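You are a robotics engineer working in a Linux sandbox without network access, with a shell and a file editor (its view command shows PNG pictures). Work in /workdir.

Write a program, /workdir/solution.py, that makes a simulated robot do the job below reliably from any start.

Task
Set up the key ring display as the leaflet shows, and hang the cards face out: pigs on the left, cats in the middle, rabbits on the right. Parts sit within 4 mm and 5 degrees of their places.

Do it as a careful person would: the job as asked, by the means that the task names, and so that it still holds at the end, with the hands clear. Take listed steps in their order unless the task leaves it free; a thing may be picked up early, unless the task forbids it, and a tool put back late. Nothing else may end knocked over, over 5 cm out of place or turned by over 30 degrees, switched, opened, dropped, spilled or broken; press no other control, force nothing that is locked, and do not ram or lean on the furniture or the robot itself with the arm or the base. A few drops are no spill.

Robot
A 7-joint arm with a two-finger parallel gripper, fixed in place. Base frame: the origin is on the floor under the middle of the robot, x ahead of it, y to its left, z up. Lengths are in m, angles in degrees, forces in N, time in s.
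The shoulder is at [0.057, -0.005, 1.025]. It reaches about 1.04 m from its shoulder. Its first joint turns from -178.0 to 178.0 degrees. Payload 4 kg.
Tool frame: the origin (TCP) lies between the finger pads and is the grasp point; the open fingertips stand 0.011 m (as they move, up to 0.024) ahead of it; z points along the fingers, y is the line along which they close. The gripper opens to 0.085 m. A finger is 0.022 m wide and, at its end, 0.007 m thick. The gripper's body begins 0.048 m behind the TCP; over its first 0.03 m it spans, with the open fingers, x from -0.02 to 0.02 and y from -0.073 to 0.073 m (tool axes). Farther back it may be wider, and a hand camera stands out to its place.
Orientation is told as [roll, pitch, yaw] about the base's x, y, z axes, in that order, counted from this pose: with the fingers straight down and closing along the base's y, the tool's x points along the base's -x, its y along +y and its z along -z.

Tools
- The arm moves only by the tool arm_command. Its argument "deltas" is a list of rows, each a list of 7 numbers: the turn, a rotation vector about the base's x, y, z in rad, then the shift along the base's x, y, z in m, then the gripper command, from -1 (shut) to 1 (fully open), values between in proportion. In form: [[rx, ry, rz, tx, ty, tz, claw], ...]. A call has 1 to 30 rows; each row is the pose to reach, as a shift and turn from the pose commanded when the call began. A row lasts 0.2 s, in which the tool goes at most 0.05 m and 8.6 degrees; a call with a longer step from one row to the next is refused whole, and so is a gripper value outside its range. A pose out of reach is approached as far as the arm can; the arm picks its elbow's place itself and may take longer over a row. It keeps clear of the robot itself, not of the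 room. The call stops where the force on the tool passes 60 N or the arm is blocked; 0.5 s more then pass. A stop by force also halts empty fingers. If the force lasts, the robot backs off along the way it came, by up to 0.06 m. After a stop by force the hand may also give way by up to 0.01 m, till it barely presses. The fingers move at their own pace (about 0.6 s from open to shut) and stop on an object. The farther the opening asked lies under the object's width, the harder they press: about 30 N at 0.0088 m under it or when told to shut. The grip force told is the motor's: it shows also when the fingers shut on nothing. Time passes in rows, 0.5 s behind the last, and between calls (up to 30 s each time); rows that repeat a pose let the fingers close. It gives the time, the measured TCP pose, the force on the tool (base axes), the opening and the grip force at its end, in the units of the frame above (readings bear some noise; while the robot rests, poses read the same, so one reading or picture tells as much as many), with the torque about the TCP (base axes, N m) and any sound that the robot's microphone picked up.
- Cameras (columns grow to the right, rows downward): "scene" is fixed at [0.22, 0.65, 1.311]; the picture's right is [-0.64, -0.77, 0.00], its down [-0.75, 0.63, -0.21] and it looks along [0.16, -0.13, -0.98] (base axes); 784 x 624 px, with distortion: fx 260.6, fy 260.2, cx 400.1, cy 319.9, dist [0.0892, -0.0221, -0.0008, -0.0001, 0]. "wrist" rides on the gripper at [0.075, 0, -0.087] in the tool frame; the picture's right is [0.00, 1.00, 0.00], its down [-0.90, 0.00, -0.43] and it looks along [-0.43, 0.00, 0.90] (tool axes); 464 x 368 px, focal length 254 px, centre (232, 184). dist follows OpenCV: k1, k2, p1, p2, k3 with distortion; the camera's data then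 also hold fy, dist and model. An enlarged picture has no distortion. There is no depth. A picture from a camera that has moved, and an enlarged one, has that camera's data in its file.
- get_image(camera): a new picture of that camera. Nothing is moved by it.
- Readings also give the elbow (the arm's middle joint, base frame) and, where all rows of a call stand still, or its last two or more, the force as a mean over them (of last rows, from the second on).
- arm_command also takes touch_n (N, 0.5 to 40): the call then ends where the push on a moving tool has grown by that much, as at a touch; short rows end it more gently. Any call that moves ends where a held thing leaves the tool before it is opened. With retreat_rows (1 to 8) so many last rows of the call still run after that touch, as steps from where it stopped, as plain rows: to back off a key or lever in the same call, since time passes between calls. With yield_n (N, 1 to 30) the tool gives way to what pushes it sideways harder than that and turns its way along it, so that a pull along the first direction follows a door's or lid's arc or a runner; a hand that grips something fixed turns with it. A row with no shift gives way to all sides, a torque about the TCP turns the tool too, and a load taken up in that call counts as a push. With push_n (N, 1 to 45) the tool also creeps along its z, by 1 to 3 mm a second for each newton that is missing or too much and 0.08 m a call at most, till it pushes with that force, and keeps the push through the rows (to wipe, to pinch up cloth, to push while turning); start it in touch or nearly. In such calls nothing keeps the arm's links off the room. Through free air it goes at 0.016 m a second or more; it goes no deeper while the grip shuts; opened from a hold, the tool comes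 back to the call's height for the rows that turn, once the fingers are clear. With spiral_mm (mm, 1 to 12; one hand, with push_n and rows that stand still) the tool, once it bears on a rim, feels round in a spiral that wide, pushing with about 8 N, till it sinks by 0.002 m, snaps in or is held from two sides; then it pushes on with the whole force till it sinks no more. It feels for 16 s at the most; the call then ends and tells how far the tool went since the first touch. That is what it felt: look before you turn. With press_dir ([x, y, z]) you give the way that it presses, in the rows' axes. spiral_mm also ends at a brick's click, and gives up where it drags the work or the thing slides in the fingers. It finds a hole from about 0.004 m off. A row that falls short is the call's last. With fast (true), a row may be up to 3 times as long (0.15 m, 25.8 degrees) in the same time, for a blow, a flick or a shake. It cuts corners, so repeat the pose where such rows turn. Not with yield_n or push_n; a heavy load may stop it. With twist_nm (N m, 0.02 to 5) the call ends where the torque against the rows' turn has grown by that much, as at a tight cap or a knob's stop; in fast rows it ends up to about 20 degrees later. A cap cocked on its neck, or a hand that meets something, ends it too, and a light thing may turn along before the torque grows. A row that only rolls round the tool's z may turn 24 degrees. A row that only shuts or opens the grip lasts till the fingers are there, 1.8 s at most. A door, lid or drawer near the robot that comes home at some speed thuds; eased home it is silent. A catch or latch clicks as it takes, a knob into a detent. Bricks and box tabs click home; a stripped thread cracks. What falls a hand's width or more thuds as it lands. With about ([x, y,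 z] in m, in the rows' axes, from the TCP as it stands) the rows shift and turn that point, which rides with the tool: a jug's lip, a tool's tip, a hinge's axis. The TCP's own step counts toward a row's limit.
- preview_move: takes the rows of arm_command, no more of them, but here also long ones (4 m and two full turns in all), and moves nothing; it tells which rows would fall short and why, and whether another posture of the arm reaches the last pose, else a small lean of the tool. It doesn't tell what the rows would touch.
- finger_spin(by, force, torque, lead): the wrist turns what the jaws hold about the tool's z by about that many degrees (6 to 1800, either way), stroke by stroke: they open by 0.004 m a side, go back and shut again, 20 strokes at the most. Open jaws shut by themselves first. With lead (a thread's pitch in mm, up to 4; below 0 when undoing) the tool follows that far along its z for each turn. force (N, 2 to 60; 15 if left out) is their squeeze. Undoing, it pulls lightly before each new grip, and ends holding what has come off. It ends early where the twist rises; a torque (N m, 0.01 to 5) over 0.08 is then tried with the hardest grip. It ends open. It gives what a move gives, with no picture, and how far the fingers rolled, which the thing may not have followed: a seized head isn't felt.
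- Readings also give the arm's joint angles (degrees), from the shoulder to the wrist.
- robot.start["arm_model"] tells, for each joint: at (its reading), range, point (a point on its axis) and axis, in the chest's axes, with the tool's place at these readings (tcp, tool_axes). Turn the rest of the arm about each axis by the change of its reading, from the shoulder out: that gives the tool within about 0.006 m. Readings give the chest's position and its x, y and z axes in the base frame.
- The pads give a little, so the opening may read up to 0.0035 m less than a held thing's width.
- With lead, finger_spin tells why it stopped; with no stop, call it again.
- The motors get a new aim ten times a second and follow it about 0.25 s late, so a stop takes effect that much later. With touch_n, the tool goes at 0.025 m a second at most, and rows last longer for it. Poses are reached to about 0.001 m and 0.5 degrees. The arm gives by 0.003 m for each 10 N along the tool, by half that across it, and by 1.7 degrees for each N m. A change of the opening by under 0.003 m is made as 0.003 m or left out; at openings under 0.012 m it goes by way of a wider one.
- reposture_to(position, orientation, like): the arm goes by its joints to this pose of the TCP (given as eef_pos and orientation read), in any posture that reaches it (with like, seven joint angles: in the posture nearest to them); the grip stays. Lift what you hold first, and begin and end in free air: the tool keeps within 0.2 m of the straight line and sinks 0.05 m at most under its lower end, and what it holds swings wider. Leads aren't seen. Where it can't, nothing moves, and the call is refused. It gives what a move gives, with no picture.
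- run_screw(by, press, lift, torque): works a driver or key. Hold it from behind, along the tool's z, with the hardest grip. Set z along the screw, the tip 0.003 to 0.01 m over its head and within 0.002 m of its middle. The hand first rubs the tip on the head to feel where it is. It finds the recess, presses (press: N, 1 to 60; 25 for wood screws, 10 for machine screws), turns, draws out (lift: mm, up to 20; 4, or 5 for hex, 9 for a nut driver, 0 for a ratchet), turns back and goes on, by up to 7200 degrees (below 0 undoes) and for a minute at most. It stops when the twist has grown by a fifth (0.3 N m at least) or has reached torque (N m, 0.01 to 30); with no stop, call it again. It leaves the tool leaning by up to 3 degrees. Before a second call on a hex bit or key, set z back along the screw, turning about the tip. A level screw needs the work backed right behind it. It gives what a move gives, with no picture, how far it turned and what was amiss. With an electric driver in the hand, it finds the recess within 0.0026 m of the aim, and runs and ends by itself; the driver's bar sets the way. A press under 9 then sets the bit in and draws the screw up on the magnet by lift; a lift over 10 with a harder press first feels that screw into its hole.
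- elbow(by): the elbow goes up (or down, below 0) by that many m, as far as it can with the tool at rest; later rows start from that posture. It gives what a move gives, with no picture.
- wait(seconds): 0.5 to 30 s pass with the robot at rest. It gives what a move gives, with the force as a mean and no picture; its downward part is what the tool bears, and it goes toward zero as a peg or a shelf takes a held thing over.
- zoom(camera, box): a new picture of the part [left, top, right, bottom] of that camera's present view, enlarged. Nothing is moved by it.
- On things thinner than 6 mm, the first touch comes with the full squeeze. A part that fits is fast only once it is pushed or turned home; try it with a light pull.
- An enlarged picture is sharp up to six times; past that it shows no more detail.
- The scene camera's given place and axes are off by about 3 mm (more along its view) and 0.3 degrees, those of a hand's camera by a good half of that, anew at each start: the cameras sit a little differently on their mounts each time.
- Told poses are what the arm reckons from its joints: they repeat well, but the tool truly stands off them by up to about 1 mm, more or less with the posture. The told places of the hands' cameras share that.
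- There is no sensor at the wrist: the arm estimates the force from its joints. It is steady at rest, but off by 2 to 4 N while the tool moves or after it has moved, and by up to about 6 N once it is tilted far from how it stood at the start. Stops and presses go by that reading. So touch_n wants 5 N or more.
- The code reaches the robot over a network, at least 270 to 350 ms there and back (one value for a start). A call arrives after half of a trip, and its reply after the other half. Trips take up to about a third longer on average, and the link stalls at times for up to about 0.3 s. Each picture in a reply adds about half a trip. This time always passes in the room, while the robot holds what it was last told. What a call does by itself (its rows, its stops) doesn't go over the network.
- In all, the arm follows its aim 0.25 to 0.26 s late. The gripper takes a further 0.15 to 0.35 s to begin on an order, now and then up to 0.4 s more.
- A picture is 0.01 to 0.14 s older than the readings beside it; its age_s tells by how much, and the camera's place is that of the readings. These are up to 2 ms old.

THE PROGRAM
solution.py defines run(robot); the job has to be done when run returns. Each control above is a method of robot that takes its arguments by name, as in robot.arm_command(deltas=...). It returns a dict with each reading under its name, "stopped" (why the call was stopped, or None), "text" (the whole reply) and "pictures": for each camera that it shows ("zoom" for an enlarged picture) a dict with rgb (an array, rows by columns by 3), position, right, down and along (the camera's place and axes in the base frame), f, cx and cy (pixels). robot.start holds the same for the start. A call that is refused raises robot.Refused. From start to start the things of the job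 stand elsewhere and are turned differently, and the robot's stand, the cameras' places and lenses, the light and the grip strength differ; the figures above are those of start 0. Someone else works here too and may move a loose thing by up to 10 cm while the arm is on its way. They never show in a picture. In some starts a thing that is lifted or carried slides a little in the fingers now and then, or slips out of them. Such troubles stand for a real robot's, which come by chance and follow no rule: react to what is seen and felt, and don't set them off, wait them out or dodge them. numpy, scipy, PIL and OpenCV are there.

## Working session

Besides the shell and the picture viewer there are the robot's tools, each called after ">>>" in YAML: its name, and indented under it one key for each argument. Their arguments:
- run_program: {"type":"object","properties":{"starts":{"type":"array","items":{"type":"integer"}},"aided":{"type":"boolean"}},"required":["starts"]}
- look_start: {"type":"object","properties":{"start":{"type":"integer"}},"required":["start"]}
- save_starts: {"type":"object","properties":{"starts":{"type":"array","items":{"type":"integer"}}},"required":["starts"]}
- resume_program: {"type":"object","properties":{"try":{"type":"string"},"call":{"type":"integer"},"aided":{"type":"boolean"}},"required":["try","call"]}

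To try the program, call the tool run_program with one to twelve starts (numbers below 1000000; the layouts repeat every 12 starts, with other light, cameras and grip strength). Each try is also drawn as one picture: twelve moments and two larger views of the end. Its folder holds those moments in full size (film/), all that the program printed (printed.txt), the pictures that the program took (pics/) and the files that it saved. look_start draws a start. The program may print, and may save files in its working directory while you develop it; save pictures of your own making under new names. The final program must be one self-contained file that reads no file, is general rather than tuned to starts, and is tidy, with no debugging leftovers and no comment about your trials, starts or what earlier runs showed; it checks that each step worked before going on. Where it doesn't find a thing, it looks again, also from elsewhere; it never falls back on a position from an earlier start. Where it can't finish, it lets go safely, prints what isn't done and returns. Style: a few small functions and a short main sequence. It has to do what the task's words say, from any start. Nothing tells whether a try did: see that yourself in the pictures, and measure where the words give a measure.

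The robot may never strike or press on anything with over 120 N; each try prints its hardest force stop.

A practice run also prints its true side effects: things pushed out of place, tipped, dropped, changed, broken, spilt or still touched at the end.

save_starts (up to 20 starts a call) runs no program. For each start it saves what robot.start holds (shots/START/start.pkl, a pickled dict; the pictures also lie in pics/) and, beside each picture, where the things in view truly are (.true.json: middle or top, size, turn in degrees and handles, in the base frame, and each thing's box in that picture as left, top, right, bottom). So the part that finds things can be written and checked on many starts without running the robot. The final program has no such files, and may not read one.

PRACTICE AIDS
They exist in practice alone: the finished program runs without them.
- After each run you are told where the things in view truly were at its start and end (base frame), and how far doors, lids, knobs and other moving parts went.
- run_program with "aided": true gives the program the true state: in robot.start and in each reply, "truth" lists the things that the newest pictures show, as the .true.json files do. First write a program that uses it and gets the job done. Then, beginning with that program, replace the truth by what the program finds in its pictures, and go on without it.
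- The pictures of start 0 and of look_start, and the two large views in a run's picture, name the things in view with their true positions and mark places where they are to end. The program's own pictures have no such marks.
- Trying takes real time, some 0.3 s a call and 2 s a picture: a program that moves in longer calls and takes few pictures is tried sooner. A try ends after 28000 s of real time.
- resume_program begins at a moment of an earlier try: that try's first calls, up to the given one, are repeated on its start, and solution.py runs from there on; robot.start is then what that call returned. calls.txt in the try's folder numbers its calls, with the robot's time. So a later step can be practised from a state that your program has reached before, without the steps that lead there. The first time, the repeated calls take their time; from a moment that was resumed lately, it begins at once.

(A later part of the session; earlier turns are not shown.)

```bash
cd /workdir && cat src/i_plan.py
```

```text
# ---------------------------------------------------------------- places

@dataclass(eq=False)
class Place:
    """A pose for a part: the way out of it, how deep the part is in, and the mouths (holder, point) it goes into.
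    As drawn, it is told in the axes of its base, and a holder is the place of an earlier part."""
    kind: Kind
    pose: np.ndarray
    out: np.ndarray = field(default_factory=Z.copy)
    depth: float = 0.0
    mouths: list = field(default_factory=list)
    base: Kind = PLINTH
    drawn: "Place" = None
    risk: float = 0.0

    def points(self):
        return np.array([origin(holder.pose @ shift(point)) for holder, point in self.mouths])

    def way(self, *gaps):
        """Poses of the part when it is out of the mouth by these gaps."""
        return shift((self.depth + np.array(gaps))[:, None] * self.out) @ self.pose

    def turned_like(self, T):
        """Of the poses that are the same as this one, the nearest to T."""
        poses = self.pose @ self.kind.same
        return poses[apart(poses, T)[1].argmin()]

    def has(self, thing, distance=5 * MM, angle=9):
        off = apart(self.turned_like(thing.pose), thing.pose)
        return thing.kind is self.kind and off[0] < distance and off[1] < angle + (7.5 if len(self.kind.same) > 1 else 0)


def leaflet_steps():
    """The parts' places on the plinth in the leaflet's order; a mouth names the step that set its holder."""
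    steps = [Place(PLINTH, EYE)]
    posts = [Place(POST, at(s * 110, 12.5, 102) @ turn(Z, 90 + 90 * s), Z, 24 * MM, [(steps[0], (s * 110, 12.5, 15))])
             for s in (-1, 1)]
    grooves = [(post, (s * 103, 12.5, 213)) for s, post in zip((-1, 1), posts)]
    panels = [Place(PANEL, at(0, 12.5, foot + 42), Z, (213 - foot) * MM, grooves) for foot in (15, 99)]
    steps += [*posts, *panels, Place(HEADER, at(0, 12.5, 209), Z, 30 * MM, grooves)]
    steps += [Place(FINIAL, at(s * 114.5, 12.5, 225.8), Z, 8.2 * MM, [(post, (s * 114.5, 12.5, 213))])
              for s, post in zip((-1, 1), posts)]
    for panel, height in zip(panels, (85, 169)):
        holes = at(np.array(COLUMNS), 5, height) @ turn(X, 78)
        pegs = [Place(PEG, hole @ at(z=13), hole[:3, 2], 12 * MM, [(panel, origin(hole) / MM)]) for hole in holes]
        steps += pegs + [Place(kind, shift(origin(hole @ at(z=18.7))) @ turn(X, 4.3) @ at(z=-26.3), peg.out, 20.5 * MM,
                               [(peg, origin(hole @ at(z=38)) / MM)]) for kind, peg, hole in zip(CARDS, pegs, holes)]
    return steps


def slots(kind):
    """The places for a kind of part in its holder."""
    holder, poses, depth = SLOTS[kind]
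    top = origin(holder.shape.boxes[0])[2] * 2
    return [Place(kind, T, Z, depth * MM, [(Place(holder, EYE), (origin(T) * [1, 1, 0] + top * Z) / MM)], holder, risk=0.3)
            for T in poses]


STEPS = leaflet_steps()
STORES = [place for kind in SLOTS for place in slots(kind)]


def located(bench, drawn):
    """A drawn place as its base now stands, moved to where its mouths have been seen."""
    base = level(bench.one(drawn.base).pose)
    place = Place(drawn.kind, base @ drawn.pose, base[:3, :3] @ drawn.out, drawn.depth, drawn=drawn, risk=drawn.risk)
    holders = [bench.placed.get(earlier) if earlier.mouths else bench.one(earlier.kind) for earlier, _ in drawn.mouths]
    if holders and None not in holders:
        points = np.array([point for _, point in drawn.mouths]) * MM
        place.mouths = [(holder, origin(inv(earlier.pose) @ shift(point)))
                        for holder, (earlier, _), point in zip(holders, drawn.mouths, points)]
        seen, points = place.points(), apply(base, points)
        twist = turn(Z, heading(seen[-1] - seen[0]) - heading(points[-1] - points[0]))
        place.pose = shift(seen.mean(0)) @ twist @ shift(-points.mean(0)) @ place.pose
    return place


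def places_for(bench, kind, drawn):
    return [located(bench, place) for place in drawn if place.kind is kind and bench.all(place.base)]


def place_of(bench, thing):
    """Where a thing is, and how it comes out of there."""
    for place in places_for(bench, thing.kind, STEPS[1:] + STORES):
        sunk = (origin(thing.pose) - origin(place.pose)) @ place.out
        if -0.01 < sunk < place.depth and any(Place(thing.kind, shift(sunk * place.out) @ place.pose @ T).has(thing, 0.008, 15)
                                              for T in thing.kind.alike):
            upright = thing.pose[:3, 2] * np.sign(thing.pose[2, 2])
            return Place(thing.kind, thing.pose, upright if place.out[2] > 0.9 else place.out, place.depth - sunk, place.mouths)
    return Place(thing.kind, thing.pose)


def rests(bench, thing, shunned=NO_BOXES):
    """Free places where a thing can be put down for a while: in its holder, or on the board."""
    kind, others = thing.kind, np.concatenate([bench.boxes(thing), shunned])
    places = [place for place in places_for(bench, kind, STORES)
              if clearance(place.pose @ kind.shape.boxes[None],
                           np.concatenate([bench.boxes(thing, place.mouths[0][0]), shunned]))[0] > 4 * MM]
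    spots = bench.frame @ products(at(x=np.arange(-400, 401, 25)), at(y=np.arange(-130, 131, 26)))
    for (lie, risk), yaw in itertools.product(RESTING[kind], range(0, 360, 90 if len(kind.same) == 1 else 360)):
        lie = turn(Z, yaw) @ lie
        poses = spots @ shift(-Z * lowest(kind.shape, lie)) @ lie
        poses = poses[within(bench.frame @ box(870, 320, 2000), apply(poses @ kind.shape.boxes[0], CORNERS)).all(1)]
        room = clearance(poses[:, None] @ kind.shape.boxes, others, 0.06)
        worth = room - 0.1 * np.abs(norm((origin(poses) - SHOULDER)[:, :2], axis=1) - 0.5)
        places += [Place(kind, poses[k], risk=risk) for k in np.argsort(-worth)[:1] if room[k] > 0.012]
    return places


# ---------------------------------------------------------------- grips

PLAY = 7 * MM
REGRIP = 1.0


@dataclass(eq=False)
class Grip:
    """A tool pose in a part's axes, the part's width between the fingers, and how poor a hold that is."""
    pose: np.ndarray
    width: float
    flaw: float


def grips(kind, width, closing, pinches, bite, flaw=0.0, lever=0.0, step=15, past=None):
    """Grips across a part from all round the closing axis, with the fingertips bite mm past each pinch point, or
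    with their leading corner past mm behind the part's xz plane. A pinch far off the middle is poorer by lever."""
    across = facing(np.roll(closing, 1), np.roll(closing, 2)) @ HALF_TURNS[[0] if len(kind.same) > 1 else [0, 3]]
    found = []
    for pinch, way in itertools.product(pinches, products(turn(closing, np.arange(0.0, 360, step)), across)):
        T = at(*pinch) @ way @ shift(Z * (bite * MM - fingertip(width * MM)))
        if past is not None:
            T = at(y=np.sign(way[1, 2] + 1e-6) * (past - 11 * abs(way[1, 0]))) @ T
        found.append(T)
    room = clearance(np.array(found)[:, None] @ hand_boxes(width * MM)[4:], kind.shape.boxes)
    return [Grip(T, width * MM, flaw + lever * norm(origin(T @ shift(Z * 0.012)))) for T, free in zip(found, room) if free > 0]


def along(axis, values, base=(0, 0, 0)):
    return [np.array(base) + axis * value for value in values]


def card_grips(kind):
    return (grips(kind, 46, X, along(Z, (-22, -8, 6, 20)), 0, 0.8, 5, past=1.4)
            + grips(kind, 46, X, along(Z, (-22, -8, 6, 20)), 0, 0.3, 5, past=4.5)
            + grips(kind, 46, X, along(Z, (-20, -5, 10, 22)), 0, 0.0, 5, past=8)
            + grips(kind, 76, Z, along(X, (-8, 8)), 0, 2.0, past=1.4) + grips(kind, 76, Z, along(X, (-8, 8)), 0, 1.5, past=5)
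            + grips(kind, 2.3, Y, along(X, (-12, 0, 12), 28 * Z), 4, 1.0, step=30))


GRIPS = {
    POST: grips(POST, 30, Y, along(Z, (0, 25, 50, 75, 95)), 8, 0, 12) + grips(POST, 30, X, along(Z, (0, 50, 95)), 8, 1, 12),
    PANEL: grips(PANEL, 15, Y, along(X, range(-60, 61, 15), 28 * Z), 6, 0, 12, step=10),
    HEADER: (grips(HEADER, 15, Y, [(x, 0, z) for x in range(-75, 76, 25) for z in (-12, 12)], 6, 0, 12)
             + grips(HEADER, 52, Z, along(X, range(-90, 91, 30)), 0, 0.5, 12, past=6)
             + grips(HEADER, 52, Z, along(X, range(-60, 61, 30)), 0, 1.5, 12, past=2.5)),
    FINIAL: grips(FINIAL, 21.2, Y, [(0, 0, 0)], 6) + grips(FINIAL, 21.2, Y, [(0, 0, 3)], 6.5, 0.4),
    PEG: grips(PEG, 8, Y, along(Z, (0, 14)), 5) + grips(PEG, 8, Y, along(Z, [18]), 1, 0.5),
    **{kind: card_grips(kind) for kind in CARDS}}
# How a part may be put down on the board, and how risky that is.
RESTING = {POST: [(turn(Y, -90), 0), (EYE, 0.3)], PANEL: [(EYE, 1)], FINIAL: [(EYE, 3)], PEG: [],
           HEADER: [(EYE, 0.3), (turn(Y, 90), 1), (turn(Y, -90), 1)], **{kind: [(lie, 0) for lie in FLAT] for kind in CARDS}}


@dataclass
class Handling:
    """How many mm under its width a thing is gripped and past its seat it is pressed, and by how many degrees it
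    may sit askew between the pads."""
    squeeze: float = 9
    press: float = 1.5
    wobble: float = 0.3


HANDLING = {PLINTH: Handling(), POST: Handling(), PANEL: Handling(), HEADER: Handling(), FINIAL: Handling(6, 1.5, 3),
            PEG: Handling(9, 3, 1), **{kind: Handling(5, 0.3, 3) for kind in CARDS}}


def hand_way(place, tools):
    """For tool poses at a place: those with the empty hand drawn back, and those with the part lifted out."""
    back = tools[:, None] @ at(z=np.array([0, -12, -35, -70]))
    return back, place.way(0.01, 0.04) @ inv(place.pose) @ tools[:, None]


def grip_costs(bench, camera, thing, place, choices, placing):
    """For each grip: the cost of using it at a place (inf: not possible) and the tool pose that does it best.
    At the end of the reach a board may be taken with a lean of the hand, which it follows as the fingers close."""
    leans = np.array([0.0, -8, 8] if place.kind in (PANEL, HEADER) and not placing else [0.0])
    leaning = at(z=10) @ turn(X, leans) @ at(z=-10)
    tools = np.concatenate([products(place.pose, place.kind.same, grip.pose, leaning) for grip in choices])
    widths, cost = np.repeat([[grip.width, grip.flaw / 2] for grip in choices], len(tools) // len(choices), 0).T
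    cost += np.resize((10 if place.mouths else 2) * (leans != 0), len(cost))
    wrists = origin(tools) - HAND * tools[:, :3, 2]
    cost[(norm(wrists - SHOULDER, axis=1) > 0.731) | (tools[:, 2, 2] > 0.1)] = np.inf
    ground, others = np.concatenate([bench.ground(), STAND]), bench.boxes(thing)
    for width in np.unique(widths):
        these = np.flatnonzero((widths == width) & np.isfinite(cost))
        back, lifted = hand_way(place, tools[these])
        for poses, opening, boxes, least in ((back[:, :1], width, ground, -1.2 * MM), (back, width + PLAY, others, 0.8 * MM),
                                             (lifted, width, others, 2 * MM), (back[:, :1], width + PLAY, ground, -1.2 * MM)):
            left = np.isfinite(cost[these])
            bodies = poses[left][:, :, None] @ hand_boxes(opening)
            room = clearance(bodies.reshape(-1, poses.shape[1] * bodies.shape[2], 4, 4), boxes, 6 * MM)
            cost[these[left]] += np.where(room < least, np.inf, (6 * MM - room) * (30 if boxes is ground else 150))
    these = np.flatnonzero(np.isfinite(cost))
    if len(these):
        joints, effort = efforts(np.concatenate([way[:, ::-1][:, [0, -1]] for way in hand_way(place, tools[these])], 1))
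        arm_room = clearance(arm_boxes(joints[np.arange(len(these)), effort.argmin(1)]), np.concatenate([ground, others]))
        cost[these] += effort.min(1) + np.where(arm_room < 0.012, np.inf, 0)
    if placing and place.mouths:
        for k in np.flatnonzero(np.isfinite(cost)):
            cost[k] += blindness(camera, place, tools[k], widths[k])
    cost, tools = cost.reshape(len(choices), -1), tools.reshape(len(choices), -1, 4, 4)
    return cost.min(1), tools[np.arange(len(choices)), cost.argmin(1)]


def blindness(camera, place, tool, width):
    """How poorly the camera will see the mouths of a place, and the end of the part that goes in."""
    mouths = place.points()
    lifted = place.way(0.015)[0] @ inv(place.pose) @ tool
    eye, ends = origin(lifted @ camera.lens), mouths + 0.015 * place.out
    slant = np.degrees(np.arccos(unit(eye - mouths) @ place.out))
    outside = (np.abs(camera.pixels(lifted, mouths) - camera.size / 2) > camera.size / 2 - 15).any(1)
    covered = hidden(eye, ends, lifted @ hand_screens(width))
    return (2 * outside + covered + 0.04 * np.maximum(np.abs(slant - 45) - 15, 0)).mean()


def stages(bench, camera, thing, goals, between):
    """The cost of going on from each place (the goals first), and of going on with each grip."""
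    costs = np.array([grip_costs(bench, camera, thing, place, GRIPS[thing.kind], True)[0] for place in goals + between])
    risks = np.array([place.risk for place in goals + between])
    further = risks + np.repeat([0, np.inf], [len(goals), len(between)])
    for _ in range(3):
        onward = (costs + further[:, None]).min(0)
        further[len(goals):] = (risks + REGRIP + (costs + onward).min(1))[len(goals):]
    return further, (costs + further[:, None]).min(0)
```

```bash
cd /workdir && cat src/j_look.py src/k_handle.py
```

```text
# ---------------------------------------------------------------- looking

CLEAR_MATCH = 0.7
UNKNOWN = np.array([box(1000, 500, (0, 110)), box(1300, (200, 450), (0, 280))])
DISPLAY_FRONT = products(at(x=np.arange(-120, 121, 60)), at(z=np.arange(0, 241, 60)), at(y=-50))


def corners_of(thing):
    return apply(thing.boxes, CORNERS).reshape(-1, 3)


def surface_of(thing, most=60):
    """Some points on a thing, and the normals times areas that go with them."""
    spots = thing.kind.shape.spots
    spots = spots[rng.permutation(len(spots))[:most]]
    return apply(thing.pose, spots[:, 0]), spots[:, 1] @ thing.pose[:3, :3].T


def legibility(header, view):
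    """How much the view looks like the text "little charms", upright on the front of a header at this pose."""
    x, z = np.meshgrid(np.arange(-80, 80.1, 1), np.arange(-13, 13.1, 1))
    points = np.stack([x, np.full(x.shape, -7.5), z], -1).reshape(-1, 3) * MM
    seen = view.sees(HEADER.shape, header, points).reshape(x.shape)
    if seen.mean() < 0.4 or unit(origin(header) - view.eye) @ header[:3, 1] < 0.2:
        return 0
    light = view.features[2].take(view.project(header[None], points)[1][0]).reshape(x.shape)
    ink = seen & (light > np.percentile(light[seen], 35) + 0.25)
    letters, ascenders, gap = np.abs(z) < 6, z > 8, (np.abs(z) < 6) & (np.abs(x + 16) < 4)
    upright = sum(sign * weight * ink[part & seen].sum() / max((part & seen).sum(), 1)
                  for weight, zone in ((2, ascenders), (-1, gap)) for sign, part in ((1, zone), (-1, zone[::-1, ::-1])))
    return ink[letters].mean() + upright - 0.05


class Lookout:
    """Keeps what is known of the bench up to date, with the hand's camera."""

    def __init__(self, arm):
        self.arm, self.camera, self.surveys = arm, HandCamera(arm), 0
        self.bench = Bench(board_frame(arm.robot.start["pictures"]["scene"]))

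    def obstacles(self):
        return self.bench.obstacles(self.arm.held)

    def close_up(self, thing, points=None):
        return self.camera.close_up(corners_of(thing) if points is None else points, self.bench.boxes(thing, part="screens"))

    def refit(self, thing, views, spread, axes=np.eye(3), widest=None):
        """Set a thing's pose by these views, searching more widely while the match is not clear. Gives how far the
        thing has moved, at its farthest corner."""
        kind, before, fits = thing.kind, corners_of(thing), []
        for count, wide in zip((1, 3, 8), np.geomspace(spread, 4 * spread if widest is None else widest, 3)):
            starts = nudged(thing.pose, rng.normal(size=(count, 6)) * (wide - spread) * 0.7, axes)
            fits.append(best_fit(kind, starts, views, wide, axes))
            if fits[-1][1][0] > CLEAR_MATCH:
                break
        found, (edges, colour, _) = max(fits, key=lambda pair: pair[1][0] + 0.1 * (pair is fits[0]))
        if edges < kind.least[0] or colour < kind.least[1] - 0.38:
            raise Trouble(f"the {kind.shape.name} is not where it was thought to be")
        thing.pose = found
        return norm(corners_of(thing) - before, axis=1).max()

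    def best_views(self, tools, points, areas, least_room):
        """Those of these tool poses from which a surface shows, the best first."""
        arm, screens = self.arm, self.bench.boxes(self.arm.held, part="screens")
        (joints, effort), obstacles = efforts(tools[:, None]), np.concatenate([self.obstacles(), STAND])
        worth = -0.1 * effort.min(1) - 0.3 * apart(tools, arm.tool)[0] - 0.001 * apart(tools, arm.tool)[1]
        bodies = np.concatenate([tools[:, None] @ arm.boxes(), arm_boxes(joints[np.arange(len(tools)), effort.argmin(1)])], 1)
        possible = np.isfinite(worth) & (clearance(bodies, obstacles) >= least_room)
        carried = np.concatenate([hand_screens(arm.width), arm.hold @ arm.held.kind.shape.screens if arm.held else NO_BOXES])
        sight = np.array([self.camera.sight(tool, points, areas, np.concatenate([screens, tool @ carried]))
                          for tool in tools[possible]])
        order = np.argsort(-worth[possible] - sight / sight.max(initial=0.01))
        return tools[possible][order[sight[order] > 0.03]]

    def visit(self, points, areas, count=400):
        """Go to where a surface shows well. Gives whether there is such a place."""
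        ways = unit(unit(rng.normal(size=(count, 3)) * [1, 1, 0]) - Z * np.tan(rng.uniform(0.5, 1.5, (count, 1))))
        distances = np.maximum(1.3 * np.ptp(points, axis=0).max(), 0.17) + rng.uniform(0, 0.12, (count, 1))
        tools = self.camera.aimed(points.mean(0), ways, distances, rng.normal(size=(count, 3)))
        return any(self.arm.reach(tool, self.obstacles()) for tool in self.best_views(tools, points, areas, 0.03)[:5])

    def inspect(self, thing, mm=3):
        """Look closely at a thing from where it shows well."""
        if thing.kind is HEADER:
            return self.read(thing, mm)
        self.visit(*surface_of(thing))
        return self.refit(thing, [self.close_up(thing)], slack(thing.kind, mm))

    def read(self, header, mm):
        """Look at both faces of the header, to tell which way its text stands."""
        views = []
        for face in header.pose @ HALF_TURNS[::3]:
            points = origin(face @ products(at(x=np.arange(-100, 101, 25)), at(y=-7.5, z=np.array([-6, 12]))))
            if self.visit(points, np.tile(-face[:3, 1], (len(points), 1))):
                views.append(self.close_up(header))
        moved = self.refit(header, views, slack(HEADER, mm))
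        header.pose = max(header.pose @ HALF_TURNS, key=lambda T: sum(legibility(T, view) for view in views))
        return moved

    def check_hold(self, mm):
        """See how the held thing sits in the fingers. Gives how far that has changed."""
        arm, thing = self.arm, self.arm.held
        wobble = HANDLING[thing.kind].wobble
        spread, widest = [np.append(np.radians([wobble, 1.5 * s, wobble]), np.array([s, 0.4, s]) * MM) for s in (mm, 10)]
        moved = self.refit(thing, [self.close_up(thing)], spread, arm.tool[:3, :3], widest)
        arm.take(thing)
        return moved

    def peek(self, holder, point, out, count=300):
        """Shift the hand till it has a good view of a mouth, and take that view."""
        across = facing(out, X + 0.3 * Y + 0.1 * Z, origin(holder.pose @ shift(point)))
        ring = origin(across @ SPINS[::2] @ at(x=13, z=1))
        steps = rng.normal(size=(count, 6)) * rng.uniform(0, 1, (count, 1)) * np.repeat([0.25, 0.06], 3)
        tools = nudged(self.arm.tool, steps)
        ways = nudged(self.arm.tool, steps[:, None] * np.array([[0.25], [0.5], [0.75]]))
        room = clearance((ways[:, :, None] @ self.arm.boxes()).reshape(count, -1, 4, 4), self.obstacles())
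        for tool in self.best_views(tools[room > 8 * MM], ring, np.tile(out, (len(ring), 1)), 8 * MM)[:1]:
            self.arm.go(tool)
        return self.close_up(holder, apply(across, CORNERS * [0.04, 0.04, 0]))

    def check_mouths(self, place):
        """Look at the mouths of a place from near it, and move the place to where they are."""
        start = self.arm.tool
        for holder, point in place.mouths:
            views = [self.close_up(holder), self.peek(holder, point, place.out)]
            self.arm.go(start)
            before = holder.pose
            self.refit(holder, views, slack(holder.kind, 1.5))
            self.follow_display(holder, origin(holder.pose @ shift(point)) - origin(before @ shift(point)))
        if place.drawn:
            place.pose = located(self.bench, place.drawn).pose

    def follow_display(self, part, moved):
        """Where a part of the display has moved by more than its play, all of it has."""
        if part in self.bench.placed.values() and norm(moved[:2]) > 3 * MM:
            for other in set(self.bench.placed.values()) - {part}:
                other.pose = shift(moved * [1, 1, 0]) @ other.pose

    def stations(self):
        """Tool poses from which the bench shows; they differ each time but the first."""
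        for middle in (380, 80, -250):
            a, b, yaw, tilt = rng.normal(size=(4, 40)) * np.array([[50], [60], [25], [8]]) * min(self.surveys, 1)
            eyes = self.bench.frame @ at(middle + a, b - 110, 480) @ turn(Z, 90 + yaw) @ turn(Y, tilt - 30) @ turn(X, 180)
            tools = eyes @ shift(-origin(self.camera.lens))
            yield tools[(efforts(tools[:, None])[1].min(1) > 2).argmin()]

    def survey(self):
        """Take pictures of the whole bench, and of the display from its front."""
        arm, bench, pictures = self.arm, self.bench, []
        for tool in self.stations():
            arm.travel(tool, np.concatenate([self.obstacles(), bench.frame @ UNKNOWN]))
            pictures.append(self.camera.wide_picture())
        if self.camera.white is None:
            self.camera.calibrate(white_of([picture["rgb"] for picture in pictures]))
        if len(bench.placed) > 3:
            front = bench.placed[STEPS[0]].pose @ DISPLAY_FRONT
            if self.visit(origin(front), -front[:, :3, 1]):
                pictures.append(self.camera.wide_picture())
        self.surveys += 1
        return [self.camera.view(picture, NO_BOXES) for picture in pictures]

    def confirm(self, thing, views):
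        """Whether a known thing is still about where it was; the display's parts get a second, closer look."""
        for view in views:
            view.screen(self.bench.boxes(thing, part="screens"))
        before = thing.pose
        try:
            if agreement(thing.kind, before, views)[2] > 0.02 and self.refit(thing, views, slack(thing.kind, 2)) < 4 * MM:
                thing.pose = before
        except Trouble:
            try:
                return thing in self.bench.placed.values() and self.inspect(thing) < np.inf
            except Trouble:
                return False
        return True

    def take_stock(self, views):
        """Keep the things that are still there, and find the others: first where they belong, then anywhere."""
        bench = self.bench
        known, bench.things = [thing for thing in bench.things if thing is self.arm.held or self.confirm(thing, views)], []
        for view in views:
            view.screen(NO_BOXES)
        for thing in known:
            bench.add(thing, views)
        for kind in PACKING:
            bench.find(kind, bench.homes(kind), views, leeway(0.1, 1, 4, 2))
        bench.frame = frame_through([bench.one(kind).pose for kind in PACKING])
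        for kind in (HEADER, PANEL, POST, PEG, *CARDS, FINIAL):
            bench.find(kind, bench.homes(kind), views, leeway(2 if kind in CARDS else 1, 1, 2, 1))
        for kind in bench.missing():
            if len(bench.placed) > 0 and kind in GRIPS:
                bench.find(kind, np.array([place.pose for place in places_for(bench, kind, STEPS)]), views, slack(kind, 3))
            for _ in range(kind.count + 1):
                found = bench.search(kind, views) if kind in bench.missing() else None
                if found is not None:
                    bench.add(Thing(kind, found), views)

    def look_over(self):
        """Find all things on the bench, from more places if need be, and see which steps are done."""
        bench = self.bench
        for _ in range(3):
            self.take_stock(self.survey())
            if not bench.missing():
                break
        bench.placed = {STEPS[0]: bench.one(PLINTH)}
        for step in STEPS[1:]:
            there = [thing for thing in bench.all(step.kind) if thing is not self.arm.held and located(bench, step).has(thing)]
            bench.placed.update({step: thing for thing in there})


# ---------------------------------------------------------------- handling

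GOOD_ENOUGH = 5.0


class Handler:
    """Picks things up and puts them in their places."""

    def __init__(self, eyes):
        self.eyes, self.arm, self.camera, self.bench = eyes, eyes.arm, eyes.camera, eyes.bench
        self.width, self.misses = OPEN, {}

    def plan_pick(self, things, goals):
        """The thing, grip and tool pose with which one of the things gets to a goal best, or None."""
        best = (np.inf, None)
        for with_rests in (False, True):
            for thing in things:
                costs, tools = grip_costs(self.bench, self.camera, thing, place_of(self.bench, thing), GRIPS[thing.kind], False)
                if np.isfinite(costs).any():
                    costs += stages(self.bench, self.camera, thing, goals, rests(self.bench, thing) if with_rests else [])[1]
                    k = costs.argmin()
                    best = min(best, (costs[k], (thing, GRIPS[thing.kind][k], tools[k])), key=lambda pair: pair[0])
            if best[0] < GOOD_ENOUGH:
                break
        return best[1]

    def plan_put(self, goals):
        """The best place to go on to with the held thing as it sits in the fingers, and the tool pose there."""
        thing, grip = self.arm.held, Grip(inv(self.arm.hold), self.width, 0)
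        for with_rests in (False, True):
            between = rests(self.bench, thing) if with_rests else []
            costs, tools = zip(*[grip_costs(self.bench, self.camera, thing, place, [grip], True) for place in goals + between])
            costs = np.ravel(costs) + np.minimum(stages(self.bench, self.camera, thing, goals, between)[0], 50)
            if costs.min() < GOOD_ENOUGH:
                break
        if np.isinf(costs.min()):
            raise Trouble(f"there is no place for the {thing.kind.shape.name} as it is held")
        return (goals + between)[costs.argmin()], tools[costs.argmin()][0]

    def pick(self, thing, grip, tool):
        """Take a thing and lift it out. Nothing is taken where a close look shows that the grip won't do."""
        arm, bench = self.arm, self.bench
        (back,), (lifted,) = hand_way(place_of(bench, thing), tool[None])
        arm.fingers(grip.width + PLAY)
        arm.travel(back[-1], bench.obstacles(), [tool, lifted[-1]])
        relative, views = inv(thing.pose) @ tool, []
        for mm in (3, 1):
            views.append(self.eyes.close_up(thing))
            moved, place = self.eyes.refit(thing, views, slack(thing.kind, mm)), place_of(bench, thing)
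            if moved > 8 * MM or np.isinf(grip_costs(bench, self.camera, thing, place, [grip], False)[0][0]):
                return
            tool = shift(-Z * min(self.misses.get(thing, 0), 3) * 0.6 * MM) @ thing.pose @ relative
            arm.go(tool @ at(z=-28))
        if not (arm.feel(tool, tool[:3, 2], 4 * MM) or apart(arm.tool, tool)[0] < 3 * MM) or not self.grasp(thing, grip):
            self.misses[thing] = self.misses.get(thing, 0) + 1
            self.withdraw()
            raise Trouble(f"the {thing.kind.shape.name} could not be taken")
        if arm.line(shift(place.out * (place.depth + 0.04)) @ arm.tool, 8 * MM):
            raise Trouble(f"the {thing.kind.shape.name} did not come out")
        self.eyes.check_hold(3)

    def grasp(self, thing, grip):
        """Close the fingers on a thing. Gives whether they hold it."""
        self.width = grip.width
        self.arm.fingers(grip.width - HANDLING[thing.kind].squeeze * MM)
        if -4 * MM < self.arm.width - grip.width < 2.5 * MM and self.arm.reply["gripper_force"] > 2:
            thing.pose, self.arm.gripped = self.arm.tool @ inv(grip.pose), self.arm.width
            self.arm.take(thing)
        return self.arm.held is thing

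    def withdraw(self):
        """Let go, and draw the hand back."""
        self.arm.held = None
        self.arm.fingers(self.width + PLAY)
        self.arm.line(self.arm.tool @ at(z=-70), 8 * MM)

    def tool_at(self, place, gap):
        """The tool pose with which the held thing is out of the mouth of a place by gap."""
        return shift((place.depth + gap) * place.out) @ place.turned_like(self.arm.held.pose) @ inv(self.arm.hold)

    def insert(self, place, aside):
        """Bring the held thing into a place, feeling its way. Gives whether it got there."""
        arm, press = self.arm, HANDLING[place.kind].press * MM
        arm.go(shift(aside) @ self.tool_at(place, 9 * MM))
        self.eyes.check_hold(1)
        arm.go(shift(aside) @ self.tool_at(place, 4 * MM))
        legs = [(-5 * MM, MM), (4 * MM - place.depth, 5 * MM)] * (place.depth > 0.012) + [(-place.depth - press, MM)]
        all(arm.feel(shift(aside) @ self.tool_at(place, gap), -place.out, 1.2 * pace) for gap, pace in legs)
        return (origin(arm.held.pose) - origin(place.pose)) @ place.out < (3 if place.mouths else 6) * MM

    def put(self, place, tool):
        """Set the held thing into a place. It stays in the hand where it has slid so that the way has to be planned anew."""
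        arm, thing = self.arm, self.arm.held
        (back,), (lifted,) = hand_way(place, tool[None])
        arm.travel(lifted[-1], self.eyes.obstacles(), [tool, back[-1]])
        if self.eyes.check_hold(3) > 3 * MM:
            return
        for attempt in range(7):
            if attempt % 3 == 0:
                self.eyes.check_mouths(place)
            aside = np.cross(place.out, rng.normal(size=3)) * 0.7 * MM * (attempt % 3 > 0)
            if self.insert(place, aside):
                break
            arm.line(self.tool_at(place, 0.04 if attempt % 3 == 2 else 0.014), 5 * MM)
        else:
            raise Trouble(f"the {thing.kind.shape.name} did not go in")
        self.withdraw()
        self.eyes.refit(thing, [self.eyes.close_up(thing)], slack(thing.kind, 2))
        if not place.has(thing):
            raise Trouble(f"the {thing.kind.shape.name} does not sit right")

    def bring(self, things, goals):
        """Take one of the things to one of the goals, by way of rests if need be. Gives the thing, or None if none
        can be gripped."""
        arm = self.arm
        if arm.held and arm.held not in things:
            self.park(arm.held)
        for _ in range(10):
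            if arm.held:
                things, (place, tool) = [arm.held], self.plan_put(goals)
                self.put(place, tool)
                if place in goals and not arm.held:
                    return things[0]
            else:
                if things[0].kind is HEADER:
                    self.eyes.inspect(things[0])
                plan = self.plan_pick(things, goals)
                if not plan:
                    return None
                self.pick(*plan)
        raise Trouble(f"the {things[0].kind.shape.name} does not get to its place")

    def park(self, thing, shunned=NO_BOXES):
        """Put a thing out of the way. Gives whether that could be done."""
        places = rests(self.bench, thing, shunned)
        return bool(places and self.bring([thing], places))

    def loose(self, kinds=GRIPS):
        return [thing for thing in self.bench.things if thing.kind in kinds and thing not in self.bench.placed.values()]

    def free(self, things):
        """Move away a loose neighbour that keeps the hand from these things."""
        middles = np.array([origin(thing.pose) for thing in things])
        zones = shift(middles) @ box(160, 160, 400)
        others = [other for other in self.loose() if other not in things and clearance(other.boxes[None], zones)[0] < 0]
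        others.sort(key=lambda other: clearance(other.boxes[None], all_boxes(things), 0.1)[0])
        if not any(self.park(other, zones) for other in others):
            raise Trouble(f"the {things[0].kind.shape.name} can't be reached")

    def carry_out(self, step):
        """Do one step of the leaflet."""
        for _ in range(4):
            things = self.loose([step.kind])
            if not things:
                raise Trouble(f"a {step.kind.shape.name} is not to be seen")
            done = self.bring(things, [located(self.bench, step)])
            if done:
                self.bench.placed[step] = done
                return
            self.free(things)
        raise Trouble(f"the {step.kind.shape.name} can't be reached")
```

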